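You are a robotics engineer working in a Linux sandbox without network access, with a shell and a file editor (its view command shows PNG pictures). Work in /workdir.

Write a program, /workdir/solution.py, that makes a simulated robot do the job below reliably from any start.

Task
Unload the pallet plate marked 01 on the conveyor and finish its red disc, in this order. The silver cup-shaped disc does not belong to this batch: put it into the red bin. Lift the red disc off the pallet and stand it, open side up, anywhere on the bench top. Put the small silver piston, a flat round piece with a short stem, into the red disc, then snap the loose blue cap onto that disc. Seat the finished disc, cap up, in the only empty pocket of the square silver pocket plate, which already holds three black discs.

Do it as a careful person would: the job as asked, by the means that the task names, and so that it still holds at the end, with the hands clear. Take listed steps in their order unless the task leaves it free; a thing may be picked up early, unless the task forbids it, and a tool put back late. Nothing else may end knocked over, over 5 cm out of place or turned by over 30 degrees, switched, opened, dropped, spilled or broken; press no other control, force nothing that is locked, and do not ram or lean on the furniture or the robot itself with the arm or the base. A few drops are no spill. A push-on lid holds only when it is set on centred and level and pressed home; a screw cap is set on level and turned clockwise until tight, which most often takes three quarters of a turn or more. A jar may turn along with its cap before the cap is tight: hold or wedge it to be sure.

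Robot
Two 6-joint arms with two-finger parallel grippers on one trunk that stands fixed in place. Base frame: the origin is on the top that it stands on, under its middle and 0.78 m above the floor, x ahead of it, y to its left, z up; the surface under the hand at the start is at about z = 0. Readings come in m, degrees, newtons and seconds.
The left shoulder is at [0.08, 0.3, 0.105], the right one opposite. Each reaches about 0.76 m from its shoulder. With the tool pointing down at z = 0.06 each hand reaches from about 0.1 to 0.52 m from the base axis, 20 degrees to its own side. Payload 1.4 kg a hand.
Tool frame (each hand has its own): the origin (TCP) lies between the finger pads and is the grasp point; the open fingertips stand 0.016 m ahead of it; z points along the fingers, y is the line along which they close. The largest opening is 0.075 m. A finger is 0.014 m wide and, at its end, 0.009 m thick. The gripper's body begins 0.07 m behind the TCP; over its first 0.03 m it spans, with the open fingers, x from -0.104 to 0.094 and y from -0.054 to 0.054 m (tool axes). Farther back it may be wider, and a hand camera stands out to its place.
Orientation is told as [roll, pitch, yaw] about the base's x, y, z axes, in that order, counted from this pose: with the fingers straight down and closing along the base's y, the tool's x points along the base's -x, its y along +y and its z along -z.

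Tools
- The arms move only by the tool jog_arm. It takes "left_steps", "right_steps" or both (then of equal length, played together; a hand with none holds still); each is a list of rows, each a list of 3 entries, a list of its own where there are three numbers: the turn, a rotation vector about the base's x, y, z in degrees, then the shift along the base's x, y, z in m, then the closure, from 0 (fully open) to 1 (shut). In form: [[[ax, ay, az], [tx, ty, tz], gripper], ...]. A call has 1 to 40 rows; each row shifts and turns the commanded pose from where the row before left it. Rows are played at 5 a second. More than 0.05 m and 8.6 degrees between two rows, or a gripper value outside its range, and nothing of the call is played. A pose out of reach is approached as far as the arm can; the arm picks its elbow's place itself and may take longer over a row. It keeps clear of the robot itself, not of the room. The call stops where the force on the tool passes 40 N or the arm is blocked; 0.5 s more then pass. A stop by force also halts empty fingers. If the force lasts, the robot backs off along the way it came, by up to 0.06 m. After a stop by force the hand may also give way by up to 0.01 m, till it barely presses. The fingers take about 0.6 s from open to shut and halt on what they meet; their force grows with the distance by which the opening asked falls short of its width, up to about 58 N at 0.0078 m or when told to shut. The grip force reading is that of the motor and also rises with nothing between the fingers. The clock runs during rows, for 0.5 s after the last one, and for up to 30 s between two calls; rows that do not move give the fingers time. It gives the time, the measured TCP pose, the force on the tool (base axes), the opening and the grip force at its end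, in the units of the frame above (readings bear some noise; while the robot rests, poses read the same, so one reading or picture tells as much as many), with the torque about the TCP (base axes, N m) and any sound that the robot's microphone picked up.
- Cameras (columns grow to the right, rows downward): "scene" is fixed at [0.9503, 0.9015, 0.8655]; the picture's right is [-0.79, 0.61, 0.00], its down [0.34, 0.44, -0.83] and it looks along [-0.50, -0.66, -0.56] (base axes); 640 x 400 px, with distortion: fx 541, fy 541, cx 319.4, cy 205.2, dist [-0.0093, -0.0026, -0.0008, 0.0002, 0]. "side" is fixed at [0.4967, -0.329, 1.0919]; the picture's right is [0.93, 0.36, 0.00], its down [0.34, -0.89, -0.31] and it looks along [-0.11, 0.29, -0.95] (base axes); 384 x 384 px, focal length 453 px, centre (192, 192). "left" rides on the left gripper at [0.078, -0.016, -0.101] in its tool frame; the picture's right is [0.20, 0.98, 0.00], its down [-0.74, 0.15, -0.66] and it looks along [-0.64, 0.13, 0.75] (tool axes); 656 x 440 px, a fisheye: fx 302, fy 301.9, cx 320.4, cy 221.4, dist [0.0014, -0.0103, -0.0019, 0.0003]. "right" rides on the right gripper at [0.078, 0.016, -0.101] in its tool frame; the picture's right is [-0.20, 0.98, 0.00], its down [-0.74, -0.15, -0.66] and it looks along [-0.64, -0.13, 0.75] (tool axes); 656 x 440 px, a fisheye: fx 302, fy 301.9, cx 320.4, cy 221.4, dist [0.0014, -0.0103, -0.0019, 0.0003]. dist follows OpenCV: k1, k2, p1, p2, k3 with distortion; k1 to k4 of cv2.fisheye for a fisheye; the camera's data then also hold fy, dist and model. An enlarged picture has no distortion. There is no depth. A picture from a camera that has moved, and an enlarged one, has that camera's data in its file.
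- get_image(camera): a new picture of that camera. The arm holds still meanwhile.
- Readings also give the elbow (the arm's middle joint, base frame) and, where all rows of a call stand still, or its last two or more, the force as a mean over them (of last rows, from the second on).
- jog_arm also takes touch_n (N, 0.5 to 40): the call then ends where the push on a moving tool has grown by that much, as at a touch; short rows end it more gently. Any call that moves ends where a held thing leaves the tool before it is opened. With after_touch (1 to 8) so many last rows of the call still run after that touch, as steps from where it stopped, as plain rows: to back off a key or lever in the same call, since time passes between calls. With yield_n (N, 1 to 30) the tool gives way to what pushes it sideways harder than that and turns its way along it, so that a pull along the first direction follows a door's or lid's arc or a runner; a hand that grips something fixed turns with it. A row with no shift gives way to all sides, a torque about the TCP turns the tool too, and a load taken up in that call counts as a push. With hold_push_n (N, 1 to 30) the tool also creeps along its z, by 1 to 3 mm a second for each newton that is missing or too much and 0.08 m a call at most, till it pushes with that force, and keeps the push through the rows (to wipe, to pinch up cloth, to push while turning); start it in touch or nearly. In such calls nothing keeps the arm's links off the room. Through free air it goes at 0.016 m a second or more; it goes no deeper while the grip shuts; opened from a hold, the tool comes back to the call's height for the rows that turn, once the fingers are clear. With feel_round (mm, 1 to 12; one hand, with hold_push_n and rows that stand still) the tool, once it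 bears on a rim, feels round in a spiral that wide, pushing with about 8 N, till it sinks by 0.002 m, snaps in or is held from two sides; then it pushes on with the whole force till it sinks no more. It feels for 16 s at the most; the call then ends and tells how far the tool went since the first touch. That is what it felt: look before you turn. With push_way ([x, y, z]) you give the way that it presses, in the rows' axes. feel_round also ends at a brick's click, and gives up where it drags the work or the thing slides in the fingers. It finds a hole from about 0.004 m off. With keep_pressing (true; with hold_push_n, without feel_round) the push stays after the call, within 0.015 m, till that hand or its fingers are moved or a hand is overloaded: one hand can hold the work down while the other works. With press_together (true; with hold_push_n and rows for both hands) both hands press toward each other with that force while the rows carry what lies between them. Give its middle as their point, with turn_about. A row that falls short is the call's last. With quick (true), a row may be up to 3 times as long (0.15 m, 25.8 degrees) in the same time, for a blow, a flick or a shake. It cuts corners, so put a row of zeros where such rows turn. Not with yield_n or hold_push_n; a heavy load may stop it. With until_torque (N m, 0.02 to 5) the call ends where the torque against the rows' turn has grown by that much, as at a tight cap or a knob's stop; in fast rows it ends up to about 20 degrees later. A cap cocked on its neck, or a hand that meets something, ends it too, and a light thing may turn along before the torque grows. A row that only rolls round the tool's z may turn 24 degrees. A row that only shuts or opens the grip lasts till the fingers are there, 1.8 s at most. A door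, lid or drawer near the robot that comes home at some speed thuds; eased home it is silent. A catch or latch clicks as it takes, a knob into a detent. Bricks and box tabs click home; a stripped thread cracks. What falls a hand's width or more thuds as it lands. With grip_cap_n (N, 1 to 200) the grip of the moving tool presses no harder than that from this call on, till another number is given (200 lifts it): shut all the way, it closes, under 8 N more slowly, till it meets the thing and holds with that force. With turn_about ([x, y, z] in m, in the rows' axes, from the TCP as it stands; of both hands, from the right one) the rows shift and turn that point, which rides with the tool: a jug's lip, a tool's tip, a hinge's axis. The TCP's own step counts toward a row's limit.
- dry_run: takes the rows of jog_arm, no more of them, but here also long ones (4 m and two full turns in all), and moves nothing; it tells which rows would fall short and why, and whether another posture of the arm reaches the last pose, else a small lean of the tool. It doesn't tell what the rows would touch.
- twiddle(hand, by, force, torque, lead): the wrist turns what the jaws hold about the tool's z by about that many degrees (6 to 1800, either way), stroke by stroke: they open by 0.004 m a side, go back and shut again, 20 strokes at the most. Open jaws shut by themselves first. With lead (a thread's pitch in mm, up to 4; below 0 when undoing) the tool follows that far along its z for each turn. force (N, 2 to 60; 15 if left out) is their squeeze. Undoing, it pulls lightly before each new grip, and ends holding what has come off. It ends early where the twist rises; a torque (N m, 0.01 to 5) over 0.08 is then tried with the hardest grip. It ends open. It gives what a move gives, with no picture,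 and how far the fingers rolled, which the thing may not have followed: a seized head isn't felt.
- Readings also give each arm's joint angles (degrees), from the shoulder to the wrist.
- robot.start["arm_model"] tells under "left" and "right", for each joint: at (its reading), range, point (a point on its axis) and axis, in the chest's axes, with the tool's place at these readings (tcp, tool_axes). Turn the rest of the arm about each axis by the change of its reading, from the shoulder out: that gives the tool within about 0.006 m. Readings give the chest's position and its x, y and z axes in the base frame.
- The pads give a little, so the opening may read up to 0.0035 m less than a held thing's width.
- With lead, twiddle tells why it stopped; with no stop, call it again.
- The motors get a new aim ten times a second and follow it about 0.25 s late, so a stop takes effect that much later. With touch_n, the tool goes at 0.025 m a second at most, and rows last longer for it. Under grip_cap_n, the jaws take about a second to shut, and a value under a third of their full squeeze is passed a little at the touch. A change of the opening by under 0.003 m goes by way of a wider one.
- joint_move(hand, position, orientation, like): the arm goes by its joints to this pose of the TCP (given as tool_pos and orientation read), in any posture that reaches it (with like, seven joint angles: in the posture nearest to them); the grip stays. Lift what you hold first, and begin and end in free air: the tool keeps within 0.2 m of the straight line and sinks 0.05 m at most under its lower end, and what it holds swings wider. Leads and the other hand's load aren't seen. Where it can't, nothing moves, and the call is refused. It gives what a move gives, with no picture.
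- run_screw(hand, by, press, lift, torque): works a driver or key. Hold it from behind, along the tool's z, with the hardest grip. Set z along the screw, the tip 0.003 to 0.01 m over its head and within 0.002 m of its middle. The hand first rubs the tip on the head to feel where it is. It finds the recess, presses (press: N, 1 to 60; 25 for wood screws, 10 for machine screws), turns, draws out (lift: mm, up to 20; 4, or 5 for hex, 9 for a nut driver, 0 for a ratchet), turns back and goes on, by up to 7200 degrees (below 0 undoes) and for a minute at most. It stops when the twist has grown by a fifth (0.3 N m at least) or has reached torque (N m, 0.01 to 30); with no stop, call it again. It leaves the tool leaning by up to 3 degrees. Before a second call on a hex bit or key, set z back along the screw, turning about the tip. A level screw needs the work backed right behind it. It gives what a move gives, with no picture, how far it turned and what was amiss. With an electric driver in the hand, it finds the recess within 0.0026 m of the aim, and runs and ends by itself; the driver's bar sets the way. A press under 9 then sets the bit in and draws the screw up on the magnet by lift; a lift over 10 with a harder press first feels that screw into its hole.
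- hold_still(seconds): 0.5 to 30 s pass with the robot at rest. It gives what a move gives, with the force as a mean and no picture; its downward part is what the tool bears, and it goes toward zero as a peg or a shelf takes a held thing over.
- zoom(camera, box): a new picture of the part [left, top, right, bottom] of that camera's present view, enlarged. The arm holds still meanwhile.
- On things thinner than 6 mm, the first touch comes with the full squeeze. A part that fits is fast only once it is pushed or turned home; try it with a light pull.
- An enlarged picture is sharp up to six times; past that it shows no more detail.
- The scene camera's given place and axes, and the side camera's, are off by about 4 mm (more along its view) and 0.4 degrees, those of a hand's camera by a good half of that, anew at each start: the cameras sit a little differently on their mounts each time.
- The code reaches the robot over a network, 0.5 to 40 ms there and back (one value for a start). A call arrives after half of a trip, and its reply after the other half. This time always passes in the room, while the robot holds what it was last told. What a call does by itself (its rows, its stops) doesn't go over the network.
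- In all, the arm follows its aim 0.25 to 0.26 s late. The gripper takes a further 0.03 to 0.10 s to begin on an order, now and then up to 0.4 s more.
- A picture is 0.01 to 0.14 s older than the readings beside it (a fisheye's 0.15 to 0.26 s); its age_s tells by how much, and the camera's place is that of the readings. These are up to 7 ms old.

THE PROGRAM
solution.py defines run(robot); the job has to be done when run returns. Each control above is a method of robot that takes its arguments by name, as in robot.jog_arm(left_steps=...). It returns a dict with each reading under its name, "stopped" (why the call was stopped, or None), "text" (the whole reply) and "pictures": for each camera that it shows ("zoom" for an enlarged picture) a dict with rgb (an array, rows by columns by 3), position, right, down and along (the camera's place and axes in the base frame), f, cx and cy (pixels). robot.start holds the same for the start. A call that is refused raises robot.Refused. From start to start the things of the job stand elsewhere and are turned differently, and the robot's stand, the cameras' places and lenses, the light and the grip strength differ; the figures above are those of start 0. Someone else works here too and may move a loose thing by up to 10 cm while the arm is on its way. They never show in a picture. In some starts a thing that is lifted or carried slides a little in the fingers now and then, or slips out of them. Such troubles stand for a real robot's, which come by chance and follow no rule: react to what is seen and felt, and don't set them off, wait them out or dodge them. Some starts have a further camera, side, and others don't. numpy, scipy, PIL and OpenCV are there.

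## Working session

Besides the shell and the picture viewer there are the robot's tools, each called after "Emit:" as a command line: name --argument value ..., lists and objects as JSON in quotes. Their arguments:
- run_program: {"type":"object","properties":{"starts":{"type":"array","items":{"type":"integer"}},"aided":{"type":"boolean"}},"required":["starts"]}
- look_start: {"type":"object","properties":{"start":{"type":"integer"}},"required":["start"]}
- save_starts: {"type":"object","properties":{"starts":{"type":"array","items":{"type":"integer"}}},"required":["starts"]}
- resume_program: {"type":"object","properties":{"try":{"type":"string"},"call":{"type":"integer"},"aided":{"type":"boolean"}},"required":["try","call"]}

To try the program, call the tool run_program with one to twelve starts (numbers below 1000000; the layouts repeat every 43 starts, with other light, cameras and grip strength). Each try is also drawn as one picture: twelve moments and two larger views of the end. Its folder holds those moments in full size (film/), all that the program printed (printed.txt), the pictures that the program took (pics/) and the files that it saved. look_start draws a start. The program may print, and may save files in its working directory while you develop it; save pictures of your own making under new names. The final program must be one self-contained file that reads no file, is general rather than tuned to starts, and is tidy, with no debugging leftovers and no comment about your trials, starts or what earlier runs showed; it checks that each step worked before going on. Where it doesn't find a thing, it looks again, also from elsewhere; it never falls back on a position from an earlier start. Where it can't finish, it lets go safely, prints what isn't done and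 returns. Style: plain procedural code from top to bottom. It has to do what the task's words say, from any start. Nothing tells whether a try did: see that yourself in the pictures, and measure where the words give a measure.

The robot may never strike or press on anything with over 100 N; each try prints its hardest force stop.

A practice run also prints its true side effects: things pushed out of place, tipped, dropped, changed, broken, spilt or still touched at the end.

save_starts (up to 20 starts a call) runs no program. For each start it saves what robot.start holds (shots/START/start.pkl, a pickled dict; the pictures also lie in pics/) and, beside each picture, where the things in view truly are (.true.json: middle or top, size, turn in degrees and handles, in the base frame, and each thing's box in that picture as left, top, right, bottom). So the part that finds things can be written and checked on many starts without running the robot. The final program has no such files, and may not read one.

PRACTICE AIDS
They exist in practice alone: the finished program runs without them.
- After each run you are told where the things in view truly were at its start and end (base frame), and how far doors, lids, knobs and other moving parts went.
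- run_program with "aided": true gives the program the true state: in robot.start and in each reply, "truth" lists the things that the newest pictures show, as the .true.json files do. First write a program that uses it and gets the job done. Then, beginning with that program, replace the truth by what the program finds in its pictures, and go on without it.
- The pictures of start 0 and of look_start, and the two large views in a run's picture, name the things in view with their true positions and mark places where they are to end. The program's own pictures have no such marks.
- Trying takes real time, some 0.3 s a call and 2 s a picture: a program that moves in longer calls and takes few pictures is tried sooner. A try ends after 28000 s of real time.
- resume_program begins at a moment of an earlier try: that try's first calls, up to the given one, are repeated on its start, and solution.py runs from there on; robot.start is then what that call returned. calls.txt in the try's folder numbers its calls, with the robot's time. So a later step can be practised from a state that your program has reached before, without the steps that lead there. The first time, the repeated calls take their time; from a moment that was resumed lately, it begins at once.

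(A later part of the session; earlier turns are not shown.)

View /workdir/tmp/a.png

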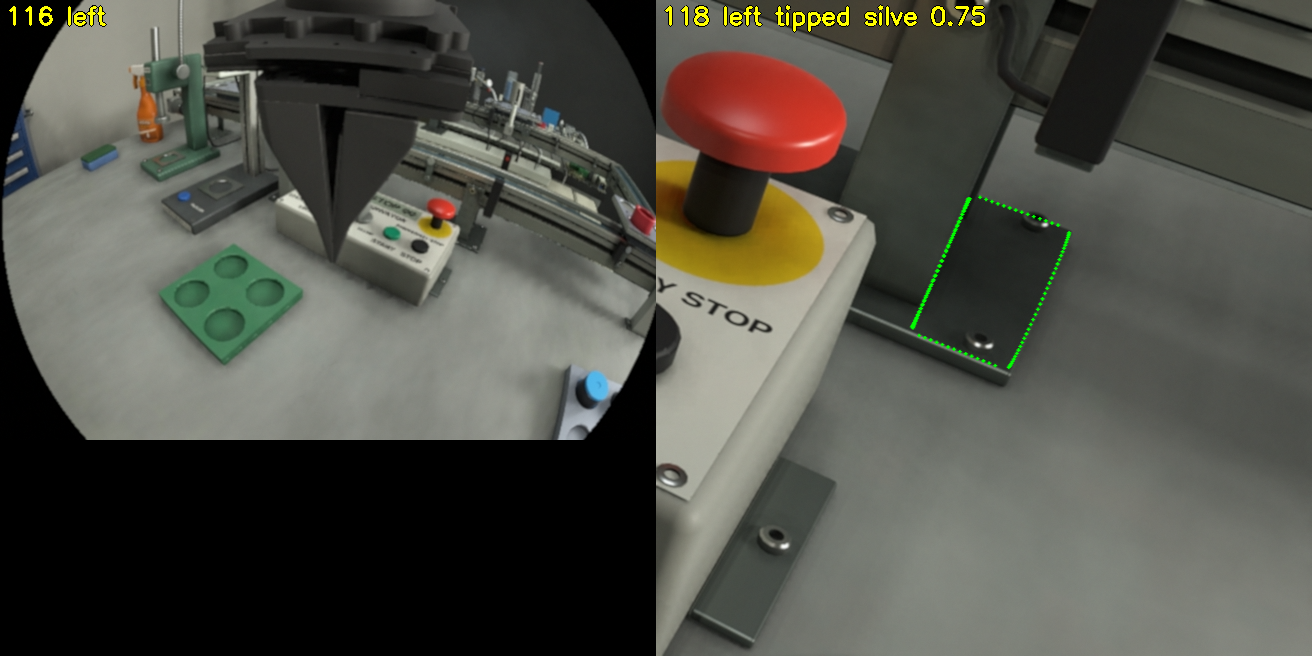

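```bash
cd /workdir && wc -l src/*.py && cat src/p0_*.py src/p5_*.py
```

```text
   47 src/dbg.py
   80 src/p0_head.py
  255 src/p1_move.py
  348 src/p2_see.py
  141 src/p3_spot.py
  212 src/p4_plan.py
  194 src/p5_find.py
  251 src/p6_hand.py
  253 src/p7_steps.py
   49 src/p9_job.py
   29 src/s1.py
 1859 total
"""Unload pallet 01, finish its red disc and seat it in the pocket plate.

The arms' readings are off by some degrees, so every thing is measured with the
camera of the hand that is about to handle it, and every sighting of an upright
thing also refines that arm's joint offsets. Lengths are in m unless a name or a
table says mm.
"""
from types import SimpleNamespace

import cv2
import numpy as np
from scipy import ndimage
from scipy.optimize import least_squares, minimize
from scipy.spatial.transform import Rotation

MM = 1e-3
UP = np.array([0.0, 0.0, 1.0])
FLAT = np.array([1.0, 1.0, 0.0])
STILL = np.zeros(3)
HANDS = ("left", "right")
OUTWARD = {"left": 1, "right": -1}
FULL_OPENING = 0.075
TURNING_JOINTS = [0, 1, 3, 4, 5, 6]
OFFSET_SPREAD = np.array([0.6, 1.2, 1.2, 2.0, 2.0, 1.5])

LENS_ANGLE = 1.07
# Cuts through a finger, generous enough to mask it in pictures: z, front x, back x, thickness (mm).
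FINGER_COVER = [(18, -8, 9, 5), (-12, -32, 9, 11), (-60, -80, 10, 30), (-70, -106, 10, 36)]

# The outline of the shut fingers as their camera sees it, on the tool's plane x = 0: z and half width (mm).
FINGER_OUTLINE = [(-30, 17.5), (-5, 7.2), (25.3, 2.0)]
# The shifts square to its view of them by which a camera may be off its given place.
CAMERA_SHIFTS = MM * np.mgrid[-7:7.1:0.25, -7:7.1:0.25].reshape(2, -1).T @ [[0, 1, 0], [0.85, 0, 0.53]]

CELL = 0.004
CELLS = np.stack(np.meshgrid(np.arange(-0.1, 0.8, CELL), np.arange(-0.9, 0.9, CELL), [0.0], indexing="ij"), -1)[:, :, 0]

PALLET_SEAT, OFF_BENCH = 0.149, 0.009
PLATE_TOP, POCKET_FLOOR, POCKET_PITCH = 0.015, 0.008, 0.066
BIN_PROFILE, BIN_HALF_WIDTH = [(-0.075, 0), (-0.075, 0.05), (0, 0.05), (0.075, 0.025), (0.075, 0)], 0.05
SEAT_PITCH = 0.126

GRIP_POINT = np.array([0.0, 0.0, 0.011])
# Cuts through a finger: z, front x, thickness (mm).
FINGER_CUTS = [(16, -8, 9), (4, -24, 10), (-12, -38, 11), (-24, -48, 15), (-36, -59, 20), (-48, -75, 25), (-58, -106, 30)]
# The rest of the hand, camera and wrist: x, z, half width (mm).
BODY_CUTS = [(-106, -68, 52), (-106, -92, 52), (-50, -68, 52), (10, -68, 52), (10, -92, 52), (-100, -110, 30),
             (-73, -150, 30), (-130, -170, 30), (45, -100, 25), (77, -110, 34), (92, -94, 34), (104, -110, 34)]
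# The pallet, the conveyor, its control box and its emergency stop, from the middle of the pallet's near seats:
# (ahead, left, up) from and to.
CONVEYOR_BOXES = [((-0.028, -0.09, 0.135), (0.09, 0.09, 0.154)), ((-0.012, -0.14, 0.085), (0.09, 1.0, 0.145)),
                  ((-0.16, 0.316, -0.05), (-0.045, 0.535, 0.062)), ((-0.095, 0.33, 0), (-0.055, 0.372, 0.09))]
ARM_FOOT_BOX = (-0.042, -0.102, -0.05), (0.042, 0.102, 0.066)
LOW_CLUTTER, TALL_CLUTTER = 0.055, 0.09
HOVER = 0.105

# How each part is taken: its width, the opening to come in with, the fingertips' height over its foot,
# the height of what they feel for first (if anything) and the grip force; then, at the seat that it goes to,
# its foot's height over the seat's foot, the degrees by which it is tipped to go in and how far it is drawn back.
DISC_GRIP = SimpleNamespace(width=0.04, opening=0.062, tips=0.011, feel=None, force=25, over=0, tipping=0, draw=0)
PISTON_GRIP = SimpleNamespace(width=0.0074, opening=0.017, tips=0.0075, feel=0.006, force=50, over=0.02, tipping=21, draw=0.025)
CAP_GRIP = SimpleNamespace(width=0.04, opening=0.056, tips=0.002, feel=0.0, force=15, over=0.021, tipping=0, draw=0)
FINISHED_GRIP = SimpleNamespace(width=0.04, opening=0.056, tips=0.013, feel=None, force=25, over=0.004, tipping=12, draw=0.01)

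# The moves that level the piston in the bore: degrees turned and mm drawn toward the arm.
LEVELLING = [(0, 0), (0, 1), (0, 4), (0, 4), (3, 3), (3, 2), (3, 2), (3, 2), (3, 2), (3, 2), (3, 1)]

# Round a thing's own place, so much of what the pictures show as not bare is no obstacle.
CLEARED = {"piston": 0.021, "cap": 0.028, "bin": 0.06, "pocket": 0.06, "red disc": 0.045, "covered disc": 0.045,
           "finished disc": 0.045, "silver disc": 0.045}
# Farther from the robot's middle than this stand the other stations, which have parts of a like shape.
WORK_RADIUS = 0.68
LEAST_FIT = {"piston": 0.6, "pocket": 0.6, "silver disc": 0.6, "silver disc on the pallet": 0.6}
ALL_TILTS, MIDDLE_TILTS, SMALL_TILTS = range(-25, 56, 5), range(5, 36, 5), range(5, 26, 5)
SOME_RISK, MOST_RISK = 0.6, 1.8
GUARD_FORCE = 14
TRIES = 6
# For each look round: the bearings of the left and the right hand, and their tilt.
SWEEPS = [(-55, -30, 14), (-10, 25, 14), (25, 60, 14), (-5, 50, -8), (-55, -40, -8), (-35, -5, 14), (-80, -65, 14),
          (40, 5, -8), (55, 85, 14)]


# ------------------------------------------------------------------ finding

def measure(job, hand, name, guess, reach=12, depth=0.06):
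    """The foot of a thing that stands upright near guess, from an enlarged picture; None where it does not."""
    shape = SHAPES[name]
    view = close_view(job, hand, guess + MM * shape.height / 2 * UP, MM * (shape.radius + reach + 12))
    return view and measure_in(job, view, name, guess, reach, depth)


def measure_in(job, view, name, guess, reach=12, depth=0.06):
    shape = SHAPES[name]
    if job.held and job.held.hand == view.hand:
        hide_held(job, view)
    form = "piston from above" if name == "piston" and lean(unit(view.eye - guess)) < 25 else name
    flat = form in ("pocket", "piston from above")
    sighting = locate(view, form, guess, reach=reach, depth=depth, give=1 if flat else 4)
    sight_line = sighting.foot - view.eye
    if 0.4 < sighting.fit < 0.9 and not flat:
        slope = np.clip((shape.level - sighting.foot[2]) / apart(sight_line, STILL), -0.18, 0.18)
        again = locate(view, name, sighting.foot, unit(UP + slope * unit(sight_line * FLAT)), reach=4, depth=0.03)
        sighting = max(sighting, again, key=lambda one: one.fit)
    show(view, name, sighting, guess)
    if not plausible(job, view, name, sighting):
        return None
    if flat:
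        # A soft rim tells its distance poorly, so its known height counts too: the more, the steeper the view.
        look = unit(sight_line)
        sighting.foot += look * look[2] * (shape.level - sighting.foot[2]) / (look[2] ** 2 + 0.25)
    elif not propped(job, view, name, sighting):
        axis_noise = 4.0 if name in ("piston", "covered disc") else 0.7 if sighting.fit > 0.9 else 2.0
        calibrate(job, view, sighting, shape.level, axis_noise)
    job.places[name], job.close = sighting.foot, view
    job.tipped.pop(name, None)
    say('     ->', sighting.foot, 'offset', job.offset[view.hand].round(1).tolist())
    return sighting.foot


def propped(job, view, name, sighting):
    """Whether a disc has come down on something low, as only a hand that has seen the bench's level can tell."""
    return (name in ("silver disc", "red disc", "finished disc") and job.calibrations[view.hand] > 1
            and sighting.fit > 0.78 and lean(sighting.axis) < 20 and OFF_BENCH < sighting.foot[2] < 0.03)


def plausible(job, view, name, sighting):
    """Whether a fit is good, upright, at the right height, and not that of a thing with a like outline."""
    shape, sight_line = SHAPES[name], sighting.foot - view.eye
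    height = view.eye[2] + sight_line @ sighting.axis - shape.level
    upright = lean(sighting.axis) < (9 if job.calibrations[view.hand] else 13)
    standing = upright and abs(height) < 0.009 + 0.035 * np.linalg.norm(sight_line)
    if sighting.fit < LEAST_FIT.get(name, 0.72) or not (standing or propped(job, view, name, sighting)):
        return False
    if name == "cap":
        return abs(height) < 0.015
    if name == "pocket":
        return shows_empty(view, sighting.foot)
    if name == "seated disc":
        low, high = (redness(view, sighting.foot, [20], [level], range(150, 211, 10)) for level in (1.5, 14))
        say('   seated', low, high, height * 1e3, lean(sighting.axis))
        return lean(sighting.axis) < 4.5 and (low < 0.6 * high or height < 0.003)
    if name == "red disc":
        return not shows_base(view, sighting.foot, sighting.axis, shape.height)
    if name == "silver disc":
        return shows_silver(view, sighting.foot + 0.012 * UP)
    if name == "silver disc on the pallet":
        return abs(apart(sighting.foot, job.places["red disc on the pallet"]) - SEAT_PITCH) < 0.01
    return True


def measure_tipped(job, hand, name, guess):
    """The place under the middle of a disc that lies on its side or its open end; its axis goes into job.tipped."""
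    form, middle = "tipped " + name, guess + 0.017 * UP
    half, view = MM * SHAPES[form].height / 2, close_view(job, hand, middle, 0.048)
    if not view:
        return None
    middle = view.eye + (middle - view.eye) * (view.eye[2] - 0.018) / (view.eye[2] - middle[2])
    ways = [UP] + [heading(bearing(view.eye - guess) + turn) for turn in range(-82, 83, 15)]
    fits = [locate(view, form, middle - half * axis, axis, reach=22, depth=0.09, give=15) for axis in ways]
    fits = sorted(fits, key=lambda one: one.fit)[-3:]
    for _ in range(2):
        fits += [locate(view, form, one.foot, one.axis, reach=4, give=15) for one in fits[-3:]]
    fits = [one for one in fits if min(lean(one.axis), abs(lean(one.axis) - 90)) < 9
            and abs((one.foot + half * one.axis)[2] - 0.017) < 0.016]
    best = max(fits, key=lambda one: one.fit, default=None)
    if not best or best.fit < 0.65:
        return None
    middle = best.foot + half * best.axis
    show(view, form, best, guess, name)
    if name == "silver disc" and not shows_silver(view, middle):
        return None
    reversed_end = shows_base(view, best.foot, best.axis, SHAPES[form].height)
    say('   face', reversed_end, lean(best.axis))
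    if lean(best.axis) < 45 and (not reversed_end or name == "silver disc"):
        return measure_in(job, view, name, best.foot, reach=4, depth=0.03)
    job.tipped[name] = -best.axis if reversed_end else best.axis
    job.places[name] = middle * FLAT
    return job.places[name]


def confirm(job, view, name, near=None):
    """Measure what the wide view just taken seems to show, if so asked only near a place; tells whether it is the thing."""
    seen = places(job, view, name)
    if near is not None:
        seen = sorted(((score - 2 * apart(place, near), place) for score, place in seen if apart(place, near) < 0.16),
                      key=lambda entry: -entry[0])
    elif name == "pocket":
        seen = [(score, place) for score, place in seen if among_black_discs(view, place)]
    say('confirm', view.hand, name, near, [(round(float(s), 2), (1e3 * p).round().tolist()) for s, p in seen])
    if name == "bin":
        job.places.update((name, place) for _, place in seen[:1])
        return bool(seen)
    for place, reach in [(place, 8) for _, place in seen[:2]] + [(near, 24)] * (near is not None):
        if measure(job, view.hand, name, place, reach, depth=0.12) is not None:
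            return True
        if "tipped " + name in SHAPES and not job.held and measure_tipped(job, view.hand, name, place) is not None:
            return True
    return False


def search(job, names, least=0):
    """Sweep both hand cameras over the bench, at least so many times, until they have shown all these things."""
    for hand in HANDS:
        back_out(job, hand)
        set_opening(job, hand, 0)
    for name in names:
        job.places.pop(name, None)
    for count, (*bearings, tilt) in enumerate(SWEEPS, 1):
        play(job, {hand: route_rows(job, hand, *station(job, hand, yaw, tilt=tilt)) for hand, yaw in zip(HANDS, bearings)})
        for hand in HANDS:
            view = wide_view(job, hand)
            for name in names:
                if name not in job.places:
                    confirm(job, view, name)
        if count >= least and all(name in job.places for name in names):
            return True
    return False


def own_place(job, hand, name):
    """Where a thing is by this hand's reckoning, which may differ from the other's by some centimetres."""
    place = job.sighted.get(name, {}).get(hand, job.places[name])
    return place if hand != job.busy and apart(place, job.places[name]) < 0.05 else job.places[name]


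def sight(job, hand, name, axes):
    """Hover over a thing's last place, take a fresh look round, and measure the thing; it is forgotten if it is not near."""
    guess = own_place(job, hand, name)
    del job.places[name]
    lookout, arm = (hover_over(guess, axes), axes), guess - arm_base(job, hand)
    if guess[2] > HOVER:
        lookout = station(job, hand, bearing(arm), min(0.44, apart(arm, STILL) - 0.1), 0.29, 43)
    if not travel(job, hand, *lookout):
        shun(job, hand, guess, axes, 3)
        return False
    view = wide_view(job, hand)
    if name == "silver disc on the pallet":
        confirm(job, view, "red disc on the pallet", job.places["red disc on the pallet"])
    if not confirm(job, view, name, guess):
        shun(job, hand, guess, axes)
        return False
    job.sighted.setdefault(name, {})[hand] = job.places[name]
    return True


def find(job, name, grip, hands=HANDS, onward=(), tilts=ALL_TILTS):
    """Find and measure a thing, upright, with the hand that suits it best; returns that hand's plan, or None."""
    radius, looked = CLEARED.get(name, 0.03), None
    for _ in range(12):
        if name not in job.places and not search(job, [name]):
            return None
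        if name in job.tipped:
            if not turn_over(job, name):
                return None
            looked = None
            continue
        stops = {hand: [(own_place(job, hand, name), radius + 0.015 * (looked is None)), *onward] for hand in hands}
        plan = choose(job, stops, grip, tilts, looked)
        if not plan or plan.hand == looked:
            return plan
        looked = plan.hand if sight(job, plan.hand, name, plan.axes[0]) else None
    return None


def find_pallet(job):
    """Measure both discs on the pallet; they also tell where the pallet and the conveyor are in the way."""
    plan = find(job, "red disc on the pallet", DISC_GRIP)
    if not plan or not confirm(job, job.views[-1], "silver disc on the pallet"):
        return False
    red, silver = job.places["red disc on the pallet"], job.places["silver disc on the pallet"]
    # The conveyor runs across in front of the robot; two seats this close tell its skew only to a few degrees.
    skew = bearing(red - silver) % 180 - 90
    job.pallet = SimpleNamespace(origin=(red + silver) / 2 * FLAT, axes=rotation(UP * np.radians(skew - np.clip(skew, -4, 4))))
    return True
```

```bash
cd /workdir && cat src/p6_*.py
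```

```text
# ----------------------------------------------------------------- handling

def gripping(job):
    """Whether the thing that was taken is still between the fingers."""
    if job.held and opening(job, job.held.hand) < 0.003:
        say('LOST', job.held.name, opening(job, job.held.hand))
        job.places.pop(job.held.name, None)
        job.held = None
    return job.held is not None


def spans(job, hand, grip):
    """Whether a hand's fingers stand as far apart as the part is wide."""
    return abs(opening(job, hand) - grip.width + 0.0012) < 0.0035


def holding(job):
    """Whether the thing that was taken is still held squarely, by its full width."""
    return gripping(job) and spans(job, job.held.hand, job.held.grip)


def held_pose(job):
    pos, axes = pose(job, job.held.hand)
    return pos + axes @ job.held.foot, axes @ job.held.axis


def reach_round(job, plan, name, grip):
    """Take the open fingers down round a thing, measuring it again on the way; returns its foot, or None."""
    hand, axes, foot = plan.hand, plan.axes[0], job.places[name]
    top = 0.04 if name in job.tipped else MM * SHAPES[name].height
    if foot[2] > HOVER:
        closer = measure(job, hand, name, foot, reach=6, depth=0.03)
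        foot = foot if closer is None else closer
        return foot if settle(job, hand, tcp_over(foot, axes, grip.tips), axes, 0.002) else None
    if plan.risk > SOME_RISK and name not in job.tipped:
        ease(job, hand, tcp_over(foot, axes, 0.07) - 0.008 * facing(axes), axes)
        measure(job, hand, name, foot)
        foot = job.places[name]
        settle(job, hand, tcp_over(foot, axes, 0.065), axes)
    if not ease(job, hand, tcp_over(foot, axes, top + 0.014), axes):
        return None
    seen = (measure_tipped if name in job.tipped else measure)(job, hand, name, foot)
    foot = job.places[name]
    # A hand that leans far forward has to reach under something, and gains room by a grip short of a disc's middle.
    short = 0.0045 * facing(axes) * (plan.tilt > 40 and grip.feel is None)
    if seen is None and plan.risk < MOST_RISK or not settle(job, hand, tcp_over(foot - short, axes, top + 0.004), axes):
        return None
    if grip.feel is None:
        lower(job, hand, top + 0.004 - grip.tips, force=8, step=0.004, clear=0.012)
        return foot if (pose(job, hand)[0] - tcp_over(foot, axes, grip.tips))[2] < 0.007 else None
    if lower(job, hand, top + 0.011 - grip.feel, clear=top - grip.feel):
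        foot = foot * FLAT + (pose(job, hand)[0] - tcp_over(STILL, axes, grip.feel))[2] * UP
        say('touch at', foot[2] * 1e3)
        if foot[2] > 0.009:
            return None
        settle(job, hand, tcp_over(foot, axes, grip.tips), axes, 0.0006)
    return foot


def shut_on(job, hand, name, foot, grip, tilt):
    """Shut the fingers on a thing that stands at foot; they open again if it is not between them."""
    squeeze(job, hand, 0, grip_cap_n=grip.force)
    pos, axes = pose(job, hand)
    job.held = SimpleNamespace(name=name, hand=hand, grip=grip, tilt=tilt, foot=(foot - pos) @ axes * [1, 0, 1], axis=UP @ axes)
    say('gripped', name, opening(job, hand), job.held.foot)
    if not spans(job, hand, grip):
        job.held = None
        squeeze(job, hand, grip.opening)


def take(job, plan, name, grip):
    """Pick up a thing that was just measured, and hover with it; tells whether it is in the hand."""
    hand, axes = plan.hand, plan.axes[0]
    hover = hover_over(job.places[name], axes)
    set_opening(job, hand, grip.opening)
    if not travel(job, hand, hover, axes):
        shun(job, hand, job.places[name], axes, 3)
        return False
    foot = reach_round(job, plan, name, grip)
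    if foot is None:
        say('BUMP', name)
        shun(job, hand, job.places[name], axes)
    else:
        shut_on(job, hand, name.replace(" on the pallet", ""), foot, grip, plan.tilt)
    raise_by(job, hand, 0.015 if hover[2] > PALLET_SEAT else 0.03)
    if job.held:
        del job.places[name]
        job.sighted.pop(name, None)
    move(job, hand, hover, axes, step=0.015)
    return holding(job)


def measure_held(job, view, least=0.75):
    """Update how the thing sits in the fingers, between which it may have slid or swung, if the view shows it clearly."""
    held, best = job.held, None
    for swing in (0, -9, 9, -18, 18):
        turn = rotation([0, np.radians(swing), 0])
        guess = view.tool_pos + view.tool_axes @ (GRIP_POINT + turn @ (held.foot - GRIP_POINT))
        sighting = locate(view, held.name, guess, view.tool_axes @ turn @ held.axis, reach=6, depth=0.03, give=3)
        if not best or sighting.fit > best.fit + 0.1:
            best = sighting
        if best.fit > 0.8:
            break
    show(view, 'held ' + held.name, best, guess, held.name)
    if best.fit > least:
        held.foot, held.axis = (best.foot - view.tool_pos) @ view.tool_axes, best.axis @ view.tool_axes


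def carry_to(job, foot, axis=UP, tolerance=0.001):
    """Bring the held thing's foot to this place, with its axis as given."""
    axes = pose(job, job.held.hand)[1]
    now = axes @ job.held.axis
    axes = rotation(unit(np.cross(now, axis)) * np.arccos(min(1, now @ axis))) @ axes
    return settle(job, job.held.hand, foot - axes @ job.held.foot, axes, tolerance)


def tipped_axis(job):
    """The held thing's axis when it is tipped to go in, its near edge low."""
    angle = np.radians(job.held.grip.tipping)
    return np.cos(angle) * UP - np.sin(angle) * facing(pose(job, job.held.hand)[1])


def line_up(job, seat, gap, tolerance, looks=3, axis=UP):
    """Bring the held thing's foot to the foot of seat plus the vector gap; tells whether seat is still there."""
    for _ in range(looks):
        if not carry_to(job, job.places[seat] + gap, axis, tolerance) and holding(job):
            say('BUMP', seat)
            shun(job, job.held.hand, job.places[seat], pose(job, job.held.hand)[1])
            return False
        if not holding(job):
            return False
        view = close_view(job, job.held.hand, job.places[seat] + gap / 2 + 0.006 * UP, 0.032 + gap[2] / 2)
        measure_held(job, view, 0.75 if gap[2] > 0.034 else 0.85)
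        if measure_in(job, view, seat, job.places[seat]) is None:
            return False
        foot, now = held_pose(job)
        say('line up', foot - job.places[seat], 'lean', lean(now))
        if apart(foot, job.places[seat] + gap) < tolerance and np.linalg.norm(now - axis) < np.radians(2):
            break
    return True


def bring(job, seat):
    """Carry the held thing to its seat, which may have been moved meanwhile, and hover over it."""
    held = job.held
    for _ in range(4):
        if seat not in job.places and not search(job, [seat]):
            return False
        stop = job.places[seat] + held.grip.over * UP, CLEARED[seat] + 0.015
        plan = choose(job, {held.hand: [stop]}, held.grip, [held.tilt], held.hand)
        if not plan or not holding(job):
            return False
        before, axes = job.places[seat], tool_axes(bearing(facing(plan.axes[0])), held.tilt)
        if sight(job, held.hand, seat, axes) and apart(job.places[seat], before) < 0.025:
            return holding(job)
    return False


def press(job, hand, force, **options):
    """Push straight down with this force."""
    return play(job, {hand: [(STILL, STILL)] * 10}, hold_push_n=force, push_way=[0, 0, -1], **options)


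def release(job, gap=0.006):
    """Open the fingers by gap a side and draw them straight up, clear of the thing."""
    hand, grip = job.held.hand, job.held.grip
    job.held = None
    squeeze(job, hand, grip.width + 2 * gap)
    raise_by(job, hand, 0.035)


def back_out(job, hand):
    """Go up from the bench to the height at which the hands travel."""
    pos, axes = pose(job, hand)
    if pos[2] < HOVER - 0.01:
        move(job, hand, hover_over(pos * FLAT, axes), axes, step=0.015)


def touch_down(job, partners, level):
    """Lower the held thing onto a free place of the bench, handy for partners; returns the place, or None if it is not down."""
    hand = job.held.hand
    back_out(job, hand)
    for look in (True, False):
        spot, axes = work_spot(job, hand, job.held.tilt, partners)
        say('spot', spot)
        if spot is None or not travel(job, hand, hover_over(spot, axes), axes) or not gripping(job):
            return None
        if look:
            wide_view(job, hand)
    if level:
        measure_held(job, close_view(job, hand, held_pose(job)[0] + 0.01 * UP, 0.04))
    carry_to(job, spot + 0.012 * UP, tolerance=0.003)
    lower(job, hand, 0.026, clear=0.009)
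    say('set down', held_pose(job)[0])
    if held_pose(job)[0][2] < 0.015:
        return spot
    shun(job, hand, spot, axes, 3)
    raise_by(job, hand, 0.02)
    return None


def put_down(job, partners, level=True):
    """Set the held thing on the bench; tells whether it is seen standing there."""
    hand, name = job.held.hand, job.held.name
    for _ in range(3):
        spot = touch_down(job, partners, level) if gripping(job) else None
        if spot is not None:
            release(job, 0.008)
            job.places[name] = spot
            standing = measure(job, hand, name, spot) is not None
            back_out(job, hand)
            return standing
    return False


def onto_bench(job, name, partners):
    """Find a disc and, unless it stands on the bench already, set it there; tells whether it does in the end."""
    plan = find(job, name, DISC_GRIP)
    if plan and job.places[name][2] < OFF_BENCH:
        return True
    return plan and take(job, plan, name, DISC_GRIP) and put_down(job, partners)


def turn_over(job, name):
    """Give a tipped disc a turn that lets it drop onto its base or its side; tells whether there was a way to try."""
    plan = choose_turn(job, name)
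    if plan and sight(job, plan.hand, name, plan.axes[0]) and name in job.tipped:
        plan = choose_turn(job, name)
        say('turn', plan and (plan.hand, plan.tilt, plan.end, bearing(facing(plan.axes[0])), plan.cost))
        if plan and take(job, plan, name, DISC_GRIP):
            held = job.held
            middle = held.foot + 0.018 * held.axis
            held.tilt, held.axis = plan.end, UP @ tool_axes(0, plan.end)
            held.foot = middle - 0.024 * held.axis
            del job.tipped[name]
            put_down(job, ["pocket"], level=False)
    return plan is not None and not job.held


def fetch(job, name, grip, seat, tilts=ALL_TILTS):
    """Pick up a thing so that it can go on to seat, by way of a free place where that is safer; tells whether it is held."""
    for last in (False, True):
        plan = find(job, name, grip, onward=[(job.places[seat] + grip.over * UP, CLEARED[seat] + 0.015)], tilts=tilts)
        if plan and (last or plan.risk < SOME_RISK and plan.cost < MOST_RISK):
            return take(job, plan, name, grip)
        plan = name in job.places and find(job, name, grip)
        if not plan or not take(job, plan, name, grip) or not put_down(job, [seat]):
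            return False
    return False
```

```bash
cd /workdir && cat src/p7_*.py src/p9_*.py
```

```text
# -------------------------------------------------------------------- steps

def discard_silver_disc(job):
    """put the silver disc into the red bin"""
    if not job.pallet and not find_pallet(job) or "bin" not in job.places and not search(job, ["bin"]):
        return False
    hands = [hand for hand in HANDS if apart(job.places["bin"], arm_base(job, hand)) < 0.55] or HANDS
    name = "silver disc on the pallet" if "silver disc on the pallet" in job.places else "silver disc"
    plan = find(job, name, DISC_GRIP, hands)
    if not plan or not take(job, plan, name, DISC_GRIP):
        return False
    hand = plan.hand
    plan = find(job, "bin", DISC_GRIP, [hand], tilts=range(plan.tilt - 20, plan.tilt + 21, 5))
    if not plan or not gripping(job):
        return False
    axes = plan.axes[0]
    for _ in range(3):
        middle = job.places["bin"]
        if not travel(job, hand, hover_over(middle, axes), axes):
            return False
        move(job, hand, tcp_over(middle, axes, 0.07), axes, step=0.015)
        if confirm(job, wide_view(job, hand), "bin", middle) and apart(job.places["bin"], middle) < 0.02:
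            break
        if apart(job.places["bin"], middle) < 0.05:
            job.places["bin"] = (job.places["bin"] + middle) / 2
    else:
        return False
    if not gripping(job):
        return False
    lower(job, hand, 0.046, force=6, step=0.004, clear=0.035)
    release(job, 0.004)
    back_out(job, hand)
    return True


def stand_red_disc(job):
    """stand the red disc on the bench"""
    name = "red disc on the pallet" if "red disc on the pallet" in job.places else "red disc"
    return onto_bench(job, name, ["piston", "cap", "pocket"])


def sunk(job):
    """How far the held part's foot is below the red disc's rim."""
    return job.places["red disc"][2] + 0.025 - held_pose(job)[0][2]


def tip_piston_in(job, axis):
    """Dip the piston's near edge into the bore, draw it against the near wall and level it about that edge.

    The edge is kept at one depth throughout: leaning on the rim would swing the piston in the fingers.
    """
    hand, rim = job.held.hand, job.places["red disc"] + 0.025 * UP
    ahead = facing(pose(job, hand)[1])
    side = np.cross(UP, ahead)
    if not carry_to(job, rim + 0.006 * ahead + 0.007 * UP, axis, 0.0008):
        say('BUMP', 'hook')
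        return
    for count, (turn, draw) in enumerate(LEVELLING):
        foot, axis = held_pose(job)
        edge = foot - 0.0145 * np.cross(side, axis)
        down = np.clip(0.8 * (edge[2] - rim[2] + 0.0042), -0.002, 0.002 if count else 0.005)
        row = np.radians(turn) * side, -MM * draw * ahead - down * UP
        play(job, {hand: [row]}, turn_about=(edge - pose(job, hand)[0]).tolist())
    say('levelled', held_pose(job)[0] - rim, lean(held_pose(job)[1]))
    if sunk(job) < 0.008:
        lower(job, hand, 0.009 - sunk(job))
    job.places["red disc"] += (held_pose(job)[0] - rim) * FLAT


def leave_bore(job, hand):
    """Loosen the grip and tell whether the piston slid down. Open fingers would wedge in the bore, so they leave it shut."""
    squeeze(job, hand, 0.011)
    squeeze(job, hand, 0)
    say('opened', opening(job, hand))
    if gripping(job):
        return False
    raise_by(job, hand, 0.028)
    back_out(job, hand)
    return True


def piston_inside(job):
    """Whether the last close view of the red disc shows its far wall red down to where a grey floor begins."""
    view, foot = job.close, job.places["red disc"]
    rim = max(redness(view, foot, [17.5], [25], range(0, 360, 20)), redness(view, foot, [20], [8, 12], range(140, 221, 20)))
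    wall = redness(view, foot, [15], range(14, 18), range(-30, 31, 10))
    floor = redness(view, foot, [9, 10, 11], [11], [-80, -70, -60, -50, 50, 60, 70, 80])
    say('inside', rim, wall, floor)
    tru('piston', 'disc')
    return floor < 0.45 * rim < wall


def inspect_red_disc(job):
    return find(job, "red disc", PISTON_GRIP, tilts=SMALL_TILTS)


def insert_piston(job):
    """put the piston into the red disc"""
    if "piston" not in job.places or "red disc" not in job.places:
        if not inspect_red_disc(job):
            return False
        if piston_inside(job):
            return True
    if not fetch(job, "piston", PISTON_GRIP, "red disc", MIDDLE_TILTS) or not bring(job, "red disc"):
        return False
    hand, axis = job.held.hand, tipped_axis(job)
    for deep_enough in (0.0058, 0.0045, 0.003, 0.003, 0.003):
        if not line_up(job, "red disc", 0.048 * UP, 0.002, looks=1, axis=axis):
            return False
        tip_piston_in(job, axis)
        if not holding(job):
            return False
        say("tip_piston_in", 'sunk', sunk(job) * 1e3)
        tru('piston', 'disc')
        if sunk(job) > deep_enough and leave_bore(job, hand):
            return inspect_red_disc(job) and piston_inside(job)
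        raise_by(job, hand, 0.012, step=0.002)
    return False


def set_cap_on(job):
    """Lay the loose cap on the red disc, centred and level, with a first light push."""
    if not fetch(job, "cap", CAP_GRIP, "red disc", SMALL_TILTS) or not bring(job, "red disc"):
        return False
    if not piston_inside(job):
        job.done.remove(insert_piston)
        return False
    job.places["covered disc"] = job.places["red disc"]
    if not line_up(job, "covered disc", 0.04 * UP, 0.002, looks=1):
        return False
    line_up(job, "covered disc", 0.028 * UP, 0.0006)
    if not holding(job):
        return False
    hand = job.held.hand
    job.snapped = False
    lower(job, hand, 0.012, clear=0.002)
    press(job, hand, 8)
    say('cap sunk', sunk(job) * 1e3, job.snapped)
    tru('piston', 'cap')
    release(job)
    del job.places["red disc"]
    return True


def centre_cap(job, hand, axes):
    """Cap and disc are equally wide, so a light pinch of both from two sides brings the cap to the middle."""
    for twist in (-40, 40):
        turned = rotation(np.radians(twist) * UP) @ axes
        set_opening(job, hand, DISC_GRIP.opening)
        settle(job, hand, tcp_over(job.places["covered disc"], turned, 0.04), turned, 0.002)
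        lower(job, hand, 0.025, force=8, step=0.004, clear=0.02)
        squeeze(job, hand, 0, grip_cap_n=10)
        squeeze(job, hand, DISC_GRIP.opening)
        raise_by(job, hand, 0.035)
        measure(job, hand, "covered disc", job.places["covered disc"])


def press_cap_home(job, hand, axes, force):
    """Push on the middle of the cap with shut fingers."""
    set_opening(job, hand, 0)
    settle(job, hand, tcp_over(job.places["covered disc"] + 0.004 * facing(axes), axes, 0.037), axes, 0.0015)
    lower(job, hand, 0.014, clear=0.004)
    press(job, hand, force)
    say('pressed', job.snapped)
    tru('piston', 'cap')
    raise_by(job, hand, 0.003, step=0.001)
    raise_by(job, hand, 0.03)


def snap_cap(job):
    """snap the loose cap onto the red disc"""
    if "covered disc" not in job.places and "red disc" not in job.places and not search(job, ["covered disc"]):
        return False
    if "red disc" in job.places:
        if not set_cap_on(job):
            return False
        hand = job.busy
        axes = pose(job, hand)[1]
    else:
        plan = find(job, "covered disc", DISC_GRIP, tilts=SMALL_TILTS)
        if not plan:
            return False
        hand, axes = plan.hand, plan.axes[0]
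    for force in (15, 20, 30):
        if job.snapped or measure(job, hand, "covered disc", job.places["covered disc"]) is None:
            break
        view, foot = job.close, job.places["covered disc"]
        if redness(view, foot, [17.5], [25], range(-90, 91, 20)) > 0.5 * redness(view, foot, [20], [8, 12], range(140, 221, 20)):
            job.places["red disc"] = job.places.pop("covered disc")
            return False
        if force > 15 or locate(view, "finished disc", foot, reach=3, depth=0.03).fit < 0.8:
            say('centre cap')
            centre_cap(job, hand, axes)
        press_cap_home(job, hand, axes, force)
    done = job.snapped and measure(job, hand, "finished disc", job.places["covered disc"]) is not None
    tru('piston', 'disc', 'cap')
    back_out(job, hand)
    return done


def tip_disc_in(job, axis):
    """Dip the disc's near edge into the pocket, draw it against the near wall, and slide it down that wall."""
    hand, floor = job.held.hand, job.places["pocket"]
    ahead = facing(pose(job, hand)[1])
    goal = floor + 0.0045 * ahead + 0.015 * UP
    if not carry_to(job, goal, axis):
        # The pallet overhangs the deepest pockets: go down short of it, then in as far as it lets the hand.
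        say('BUMP overhang')
        shift(job, hand, -0.008 * ahead, step=0.002)
        carry_to(job, goal - 0.011 * ahead + 0.002 * UP, axis)
        shift(job, hand, goal - held_pose(job)[0], step=0.001, touch_n=8)
        shift(job, hand, -0.002 * ahead, step=0.001)
    for _ in range(3):
        foot = held_pose(job)[0]
        lower(job, hand, 0.011, clear=0.004)
        say('lowered', foot - floor, held_pose(job)[0] - floor)
        if held_pose(job)[0][2] < foot[2] - 0.002:
            break
        shift(job, hand, -0.003 * ahead, step=0.001)
    beyond = np.clip((foot - floor) @ ahead, 0, 0.0045)
    shift(job, hand, -(beyond + 0.006) * ahead + 0.0005 * UP, step=0.001)
    shift(job, hand, 0.0005 * ahead - 0.01 * UP, step=0.001, touch_n=9)
    shift(job, hand, -0.004 * ahead, step=0.001)
    say('in pocket', held_pose(job)[0] - floor, beyond * 1e3)


def seat_disc(job):
    """seat the finished disc in the empty pocket"""
    if "finished disc" not in job.places and not onto_bench(job, "finished disc", ["pocket"]):
        return False
    if not find(job, "pocket", DISC_GRIP) or not fetch(job, "finished disc", FINISHED_GRIP, "pocket") or not bring(job, "pocket"):
        return False
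    hand, axis = job.held.hand, tipped_axis(job)
    if not line_up(job, "pocket", 0.037 * axis, 0.003, axis=axis):
        return False
    tip_disc_in(job, axis)
    (pos, axes), floor = pose(job, hand), job.places["pocket"]
    if not holding(job) or held_pose(job)[0][2] > floor[2] + 0.011:
        shun(job, hand, floor, axes)
        return False
    release(job, 0.004)
    seated = measure(job, hand, "seated disc", floor, reach=8) is not None
    back_out(job, hand)
    seated = seated or measure(job, hand, "seated disc", floor, reach=8) is not None
    tru('piston', 'disc', 'cap')
    if not seated and job.failures.count(seat_disc) < TRIES - 1:
        set_opening(job, hand, FINISHED_GRIP.opening)
        if settle(job, hand, pos + 0.035 * UP, axes, 0.002) and settle(job, hand, pos + 0.003 * UP, axes, 0.002):
            shut_on(job, hand, "finished disc", floor + 0.005 * UP, FINISHED_GRIP, tilt_of(axes))
        raise_by(job, hand, 0.035)
    return seated


def new_job(robot):
    start = robot.start
    job = SimpleNamespace(
        robot=robot, readings=dict(start), arms=start["arm_model"], chest=np.array(start["chest position"]),
        offset={}, doubt={}, calibrations=dict.fromkeys(HANDS, 0), closure={},
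        mount={}, camera_shift={}, shift_votes={}, lens={}, views=[], close=None,
        places={}, sighted={}, tipped={}, pallet=None, held=None, busy=None, snapped=False, done=[], failures=[], shunned=[])
    for hand in HANDS:
        job.offset[hand], job.doubt[hand], job.closure[hand] = np.zeros(7), np.diag(OFFSET_SPREAD ** 2), 0.0
        pos, axes = read_pose(start, hand)
        eye, eye_axes = camera_pose(start["pictures"][hand])
        job.mount[hand] = (eye - pos) @ axes, axes.T @ eye_axes
        job.camera_shift[hand], job.shift_votes[hand] = STILL, np.zeros(len(CAMERA_SHIFTS))
        job.lens[hand] = make_view(job, hand, start["pictures"][hand])
    return job


def free_hands(job):
    """Set down what is still held, and lift both hands clear."""
    if gripping(job):
        put_down(job, ["red disc"])
    if gripping(job):
        lower(job, job.held.hand, held_pose(job)[0][2] + 0.01, step=0.004)
        release(job)
    for hand in HANDS:
        back_out(job, hand)


def run(robot):
    job = new_job(robot)
    search(job, ["red disc on the pallet", "bin", "pocket", "cap", "piston"], least=2)
    steps = [discard_silver_disc, stand_red_disc, insert_piston, snap_cap, seat_disc]
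    while len(job.done) < len(steps):
        step = next(step for step in steps if step not in job.done)
        say('=====', step.__name__)
        if step(job):
            job.done.append(step)
            continue
        free_hands(job)
        job.failures.append(step)
        if job.failures.count(step) == TRIES:
            break
    for hand in HANDS:
        park(job, hand)
    for step in steps:
        if step not in job.done:
            print("Not done:", step.__doc__)
```

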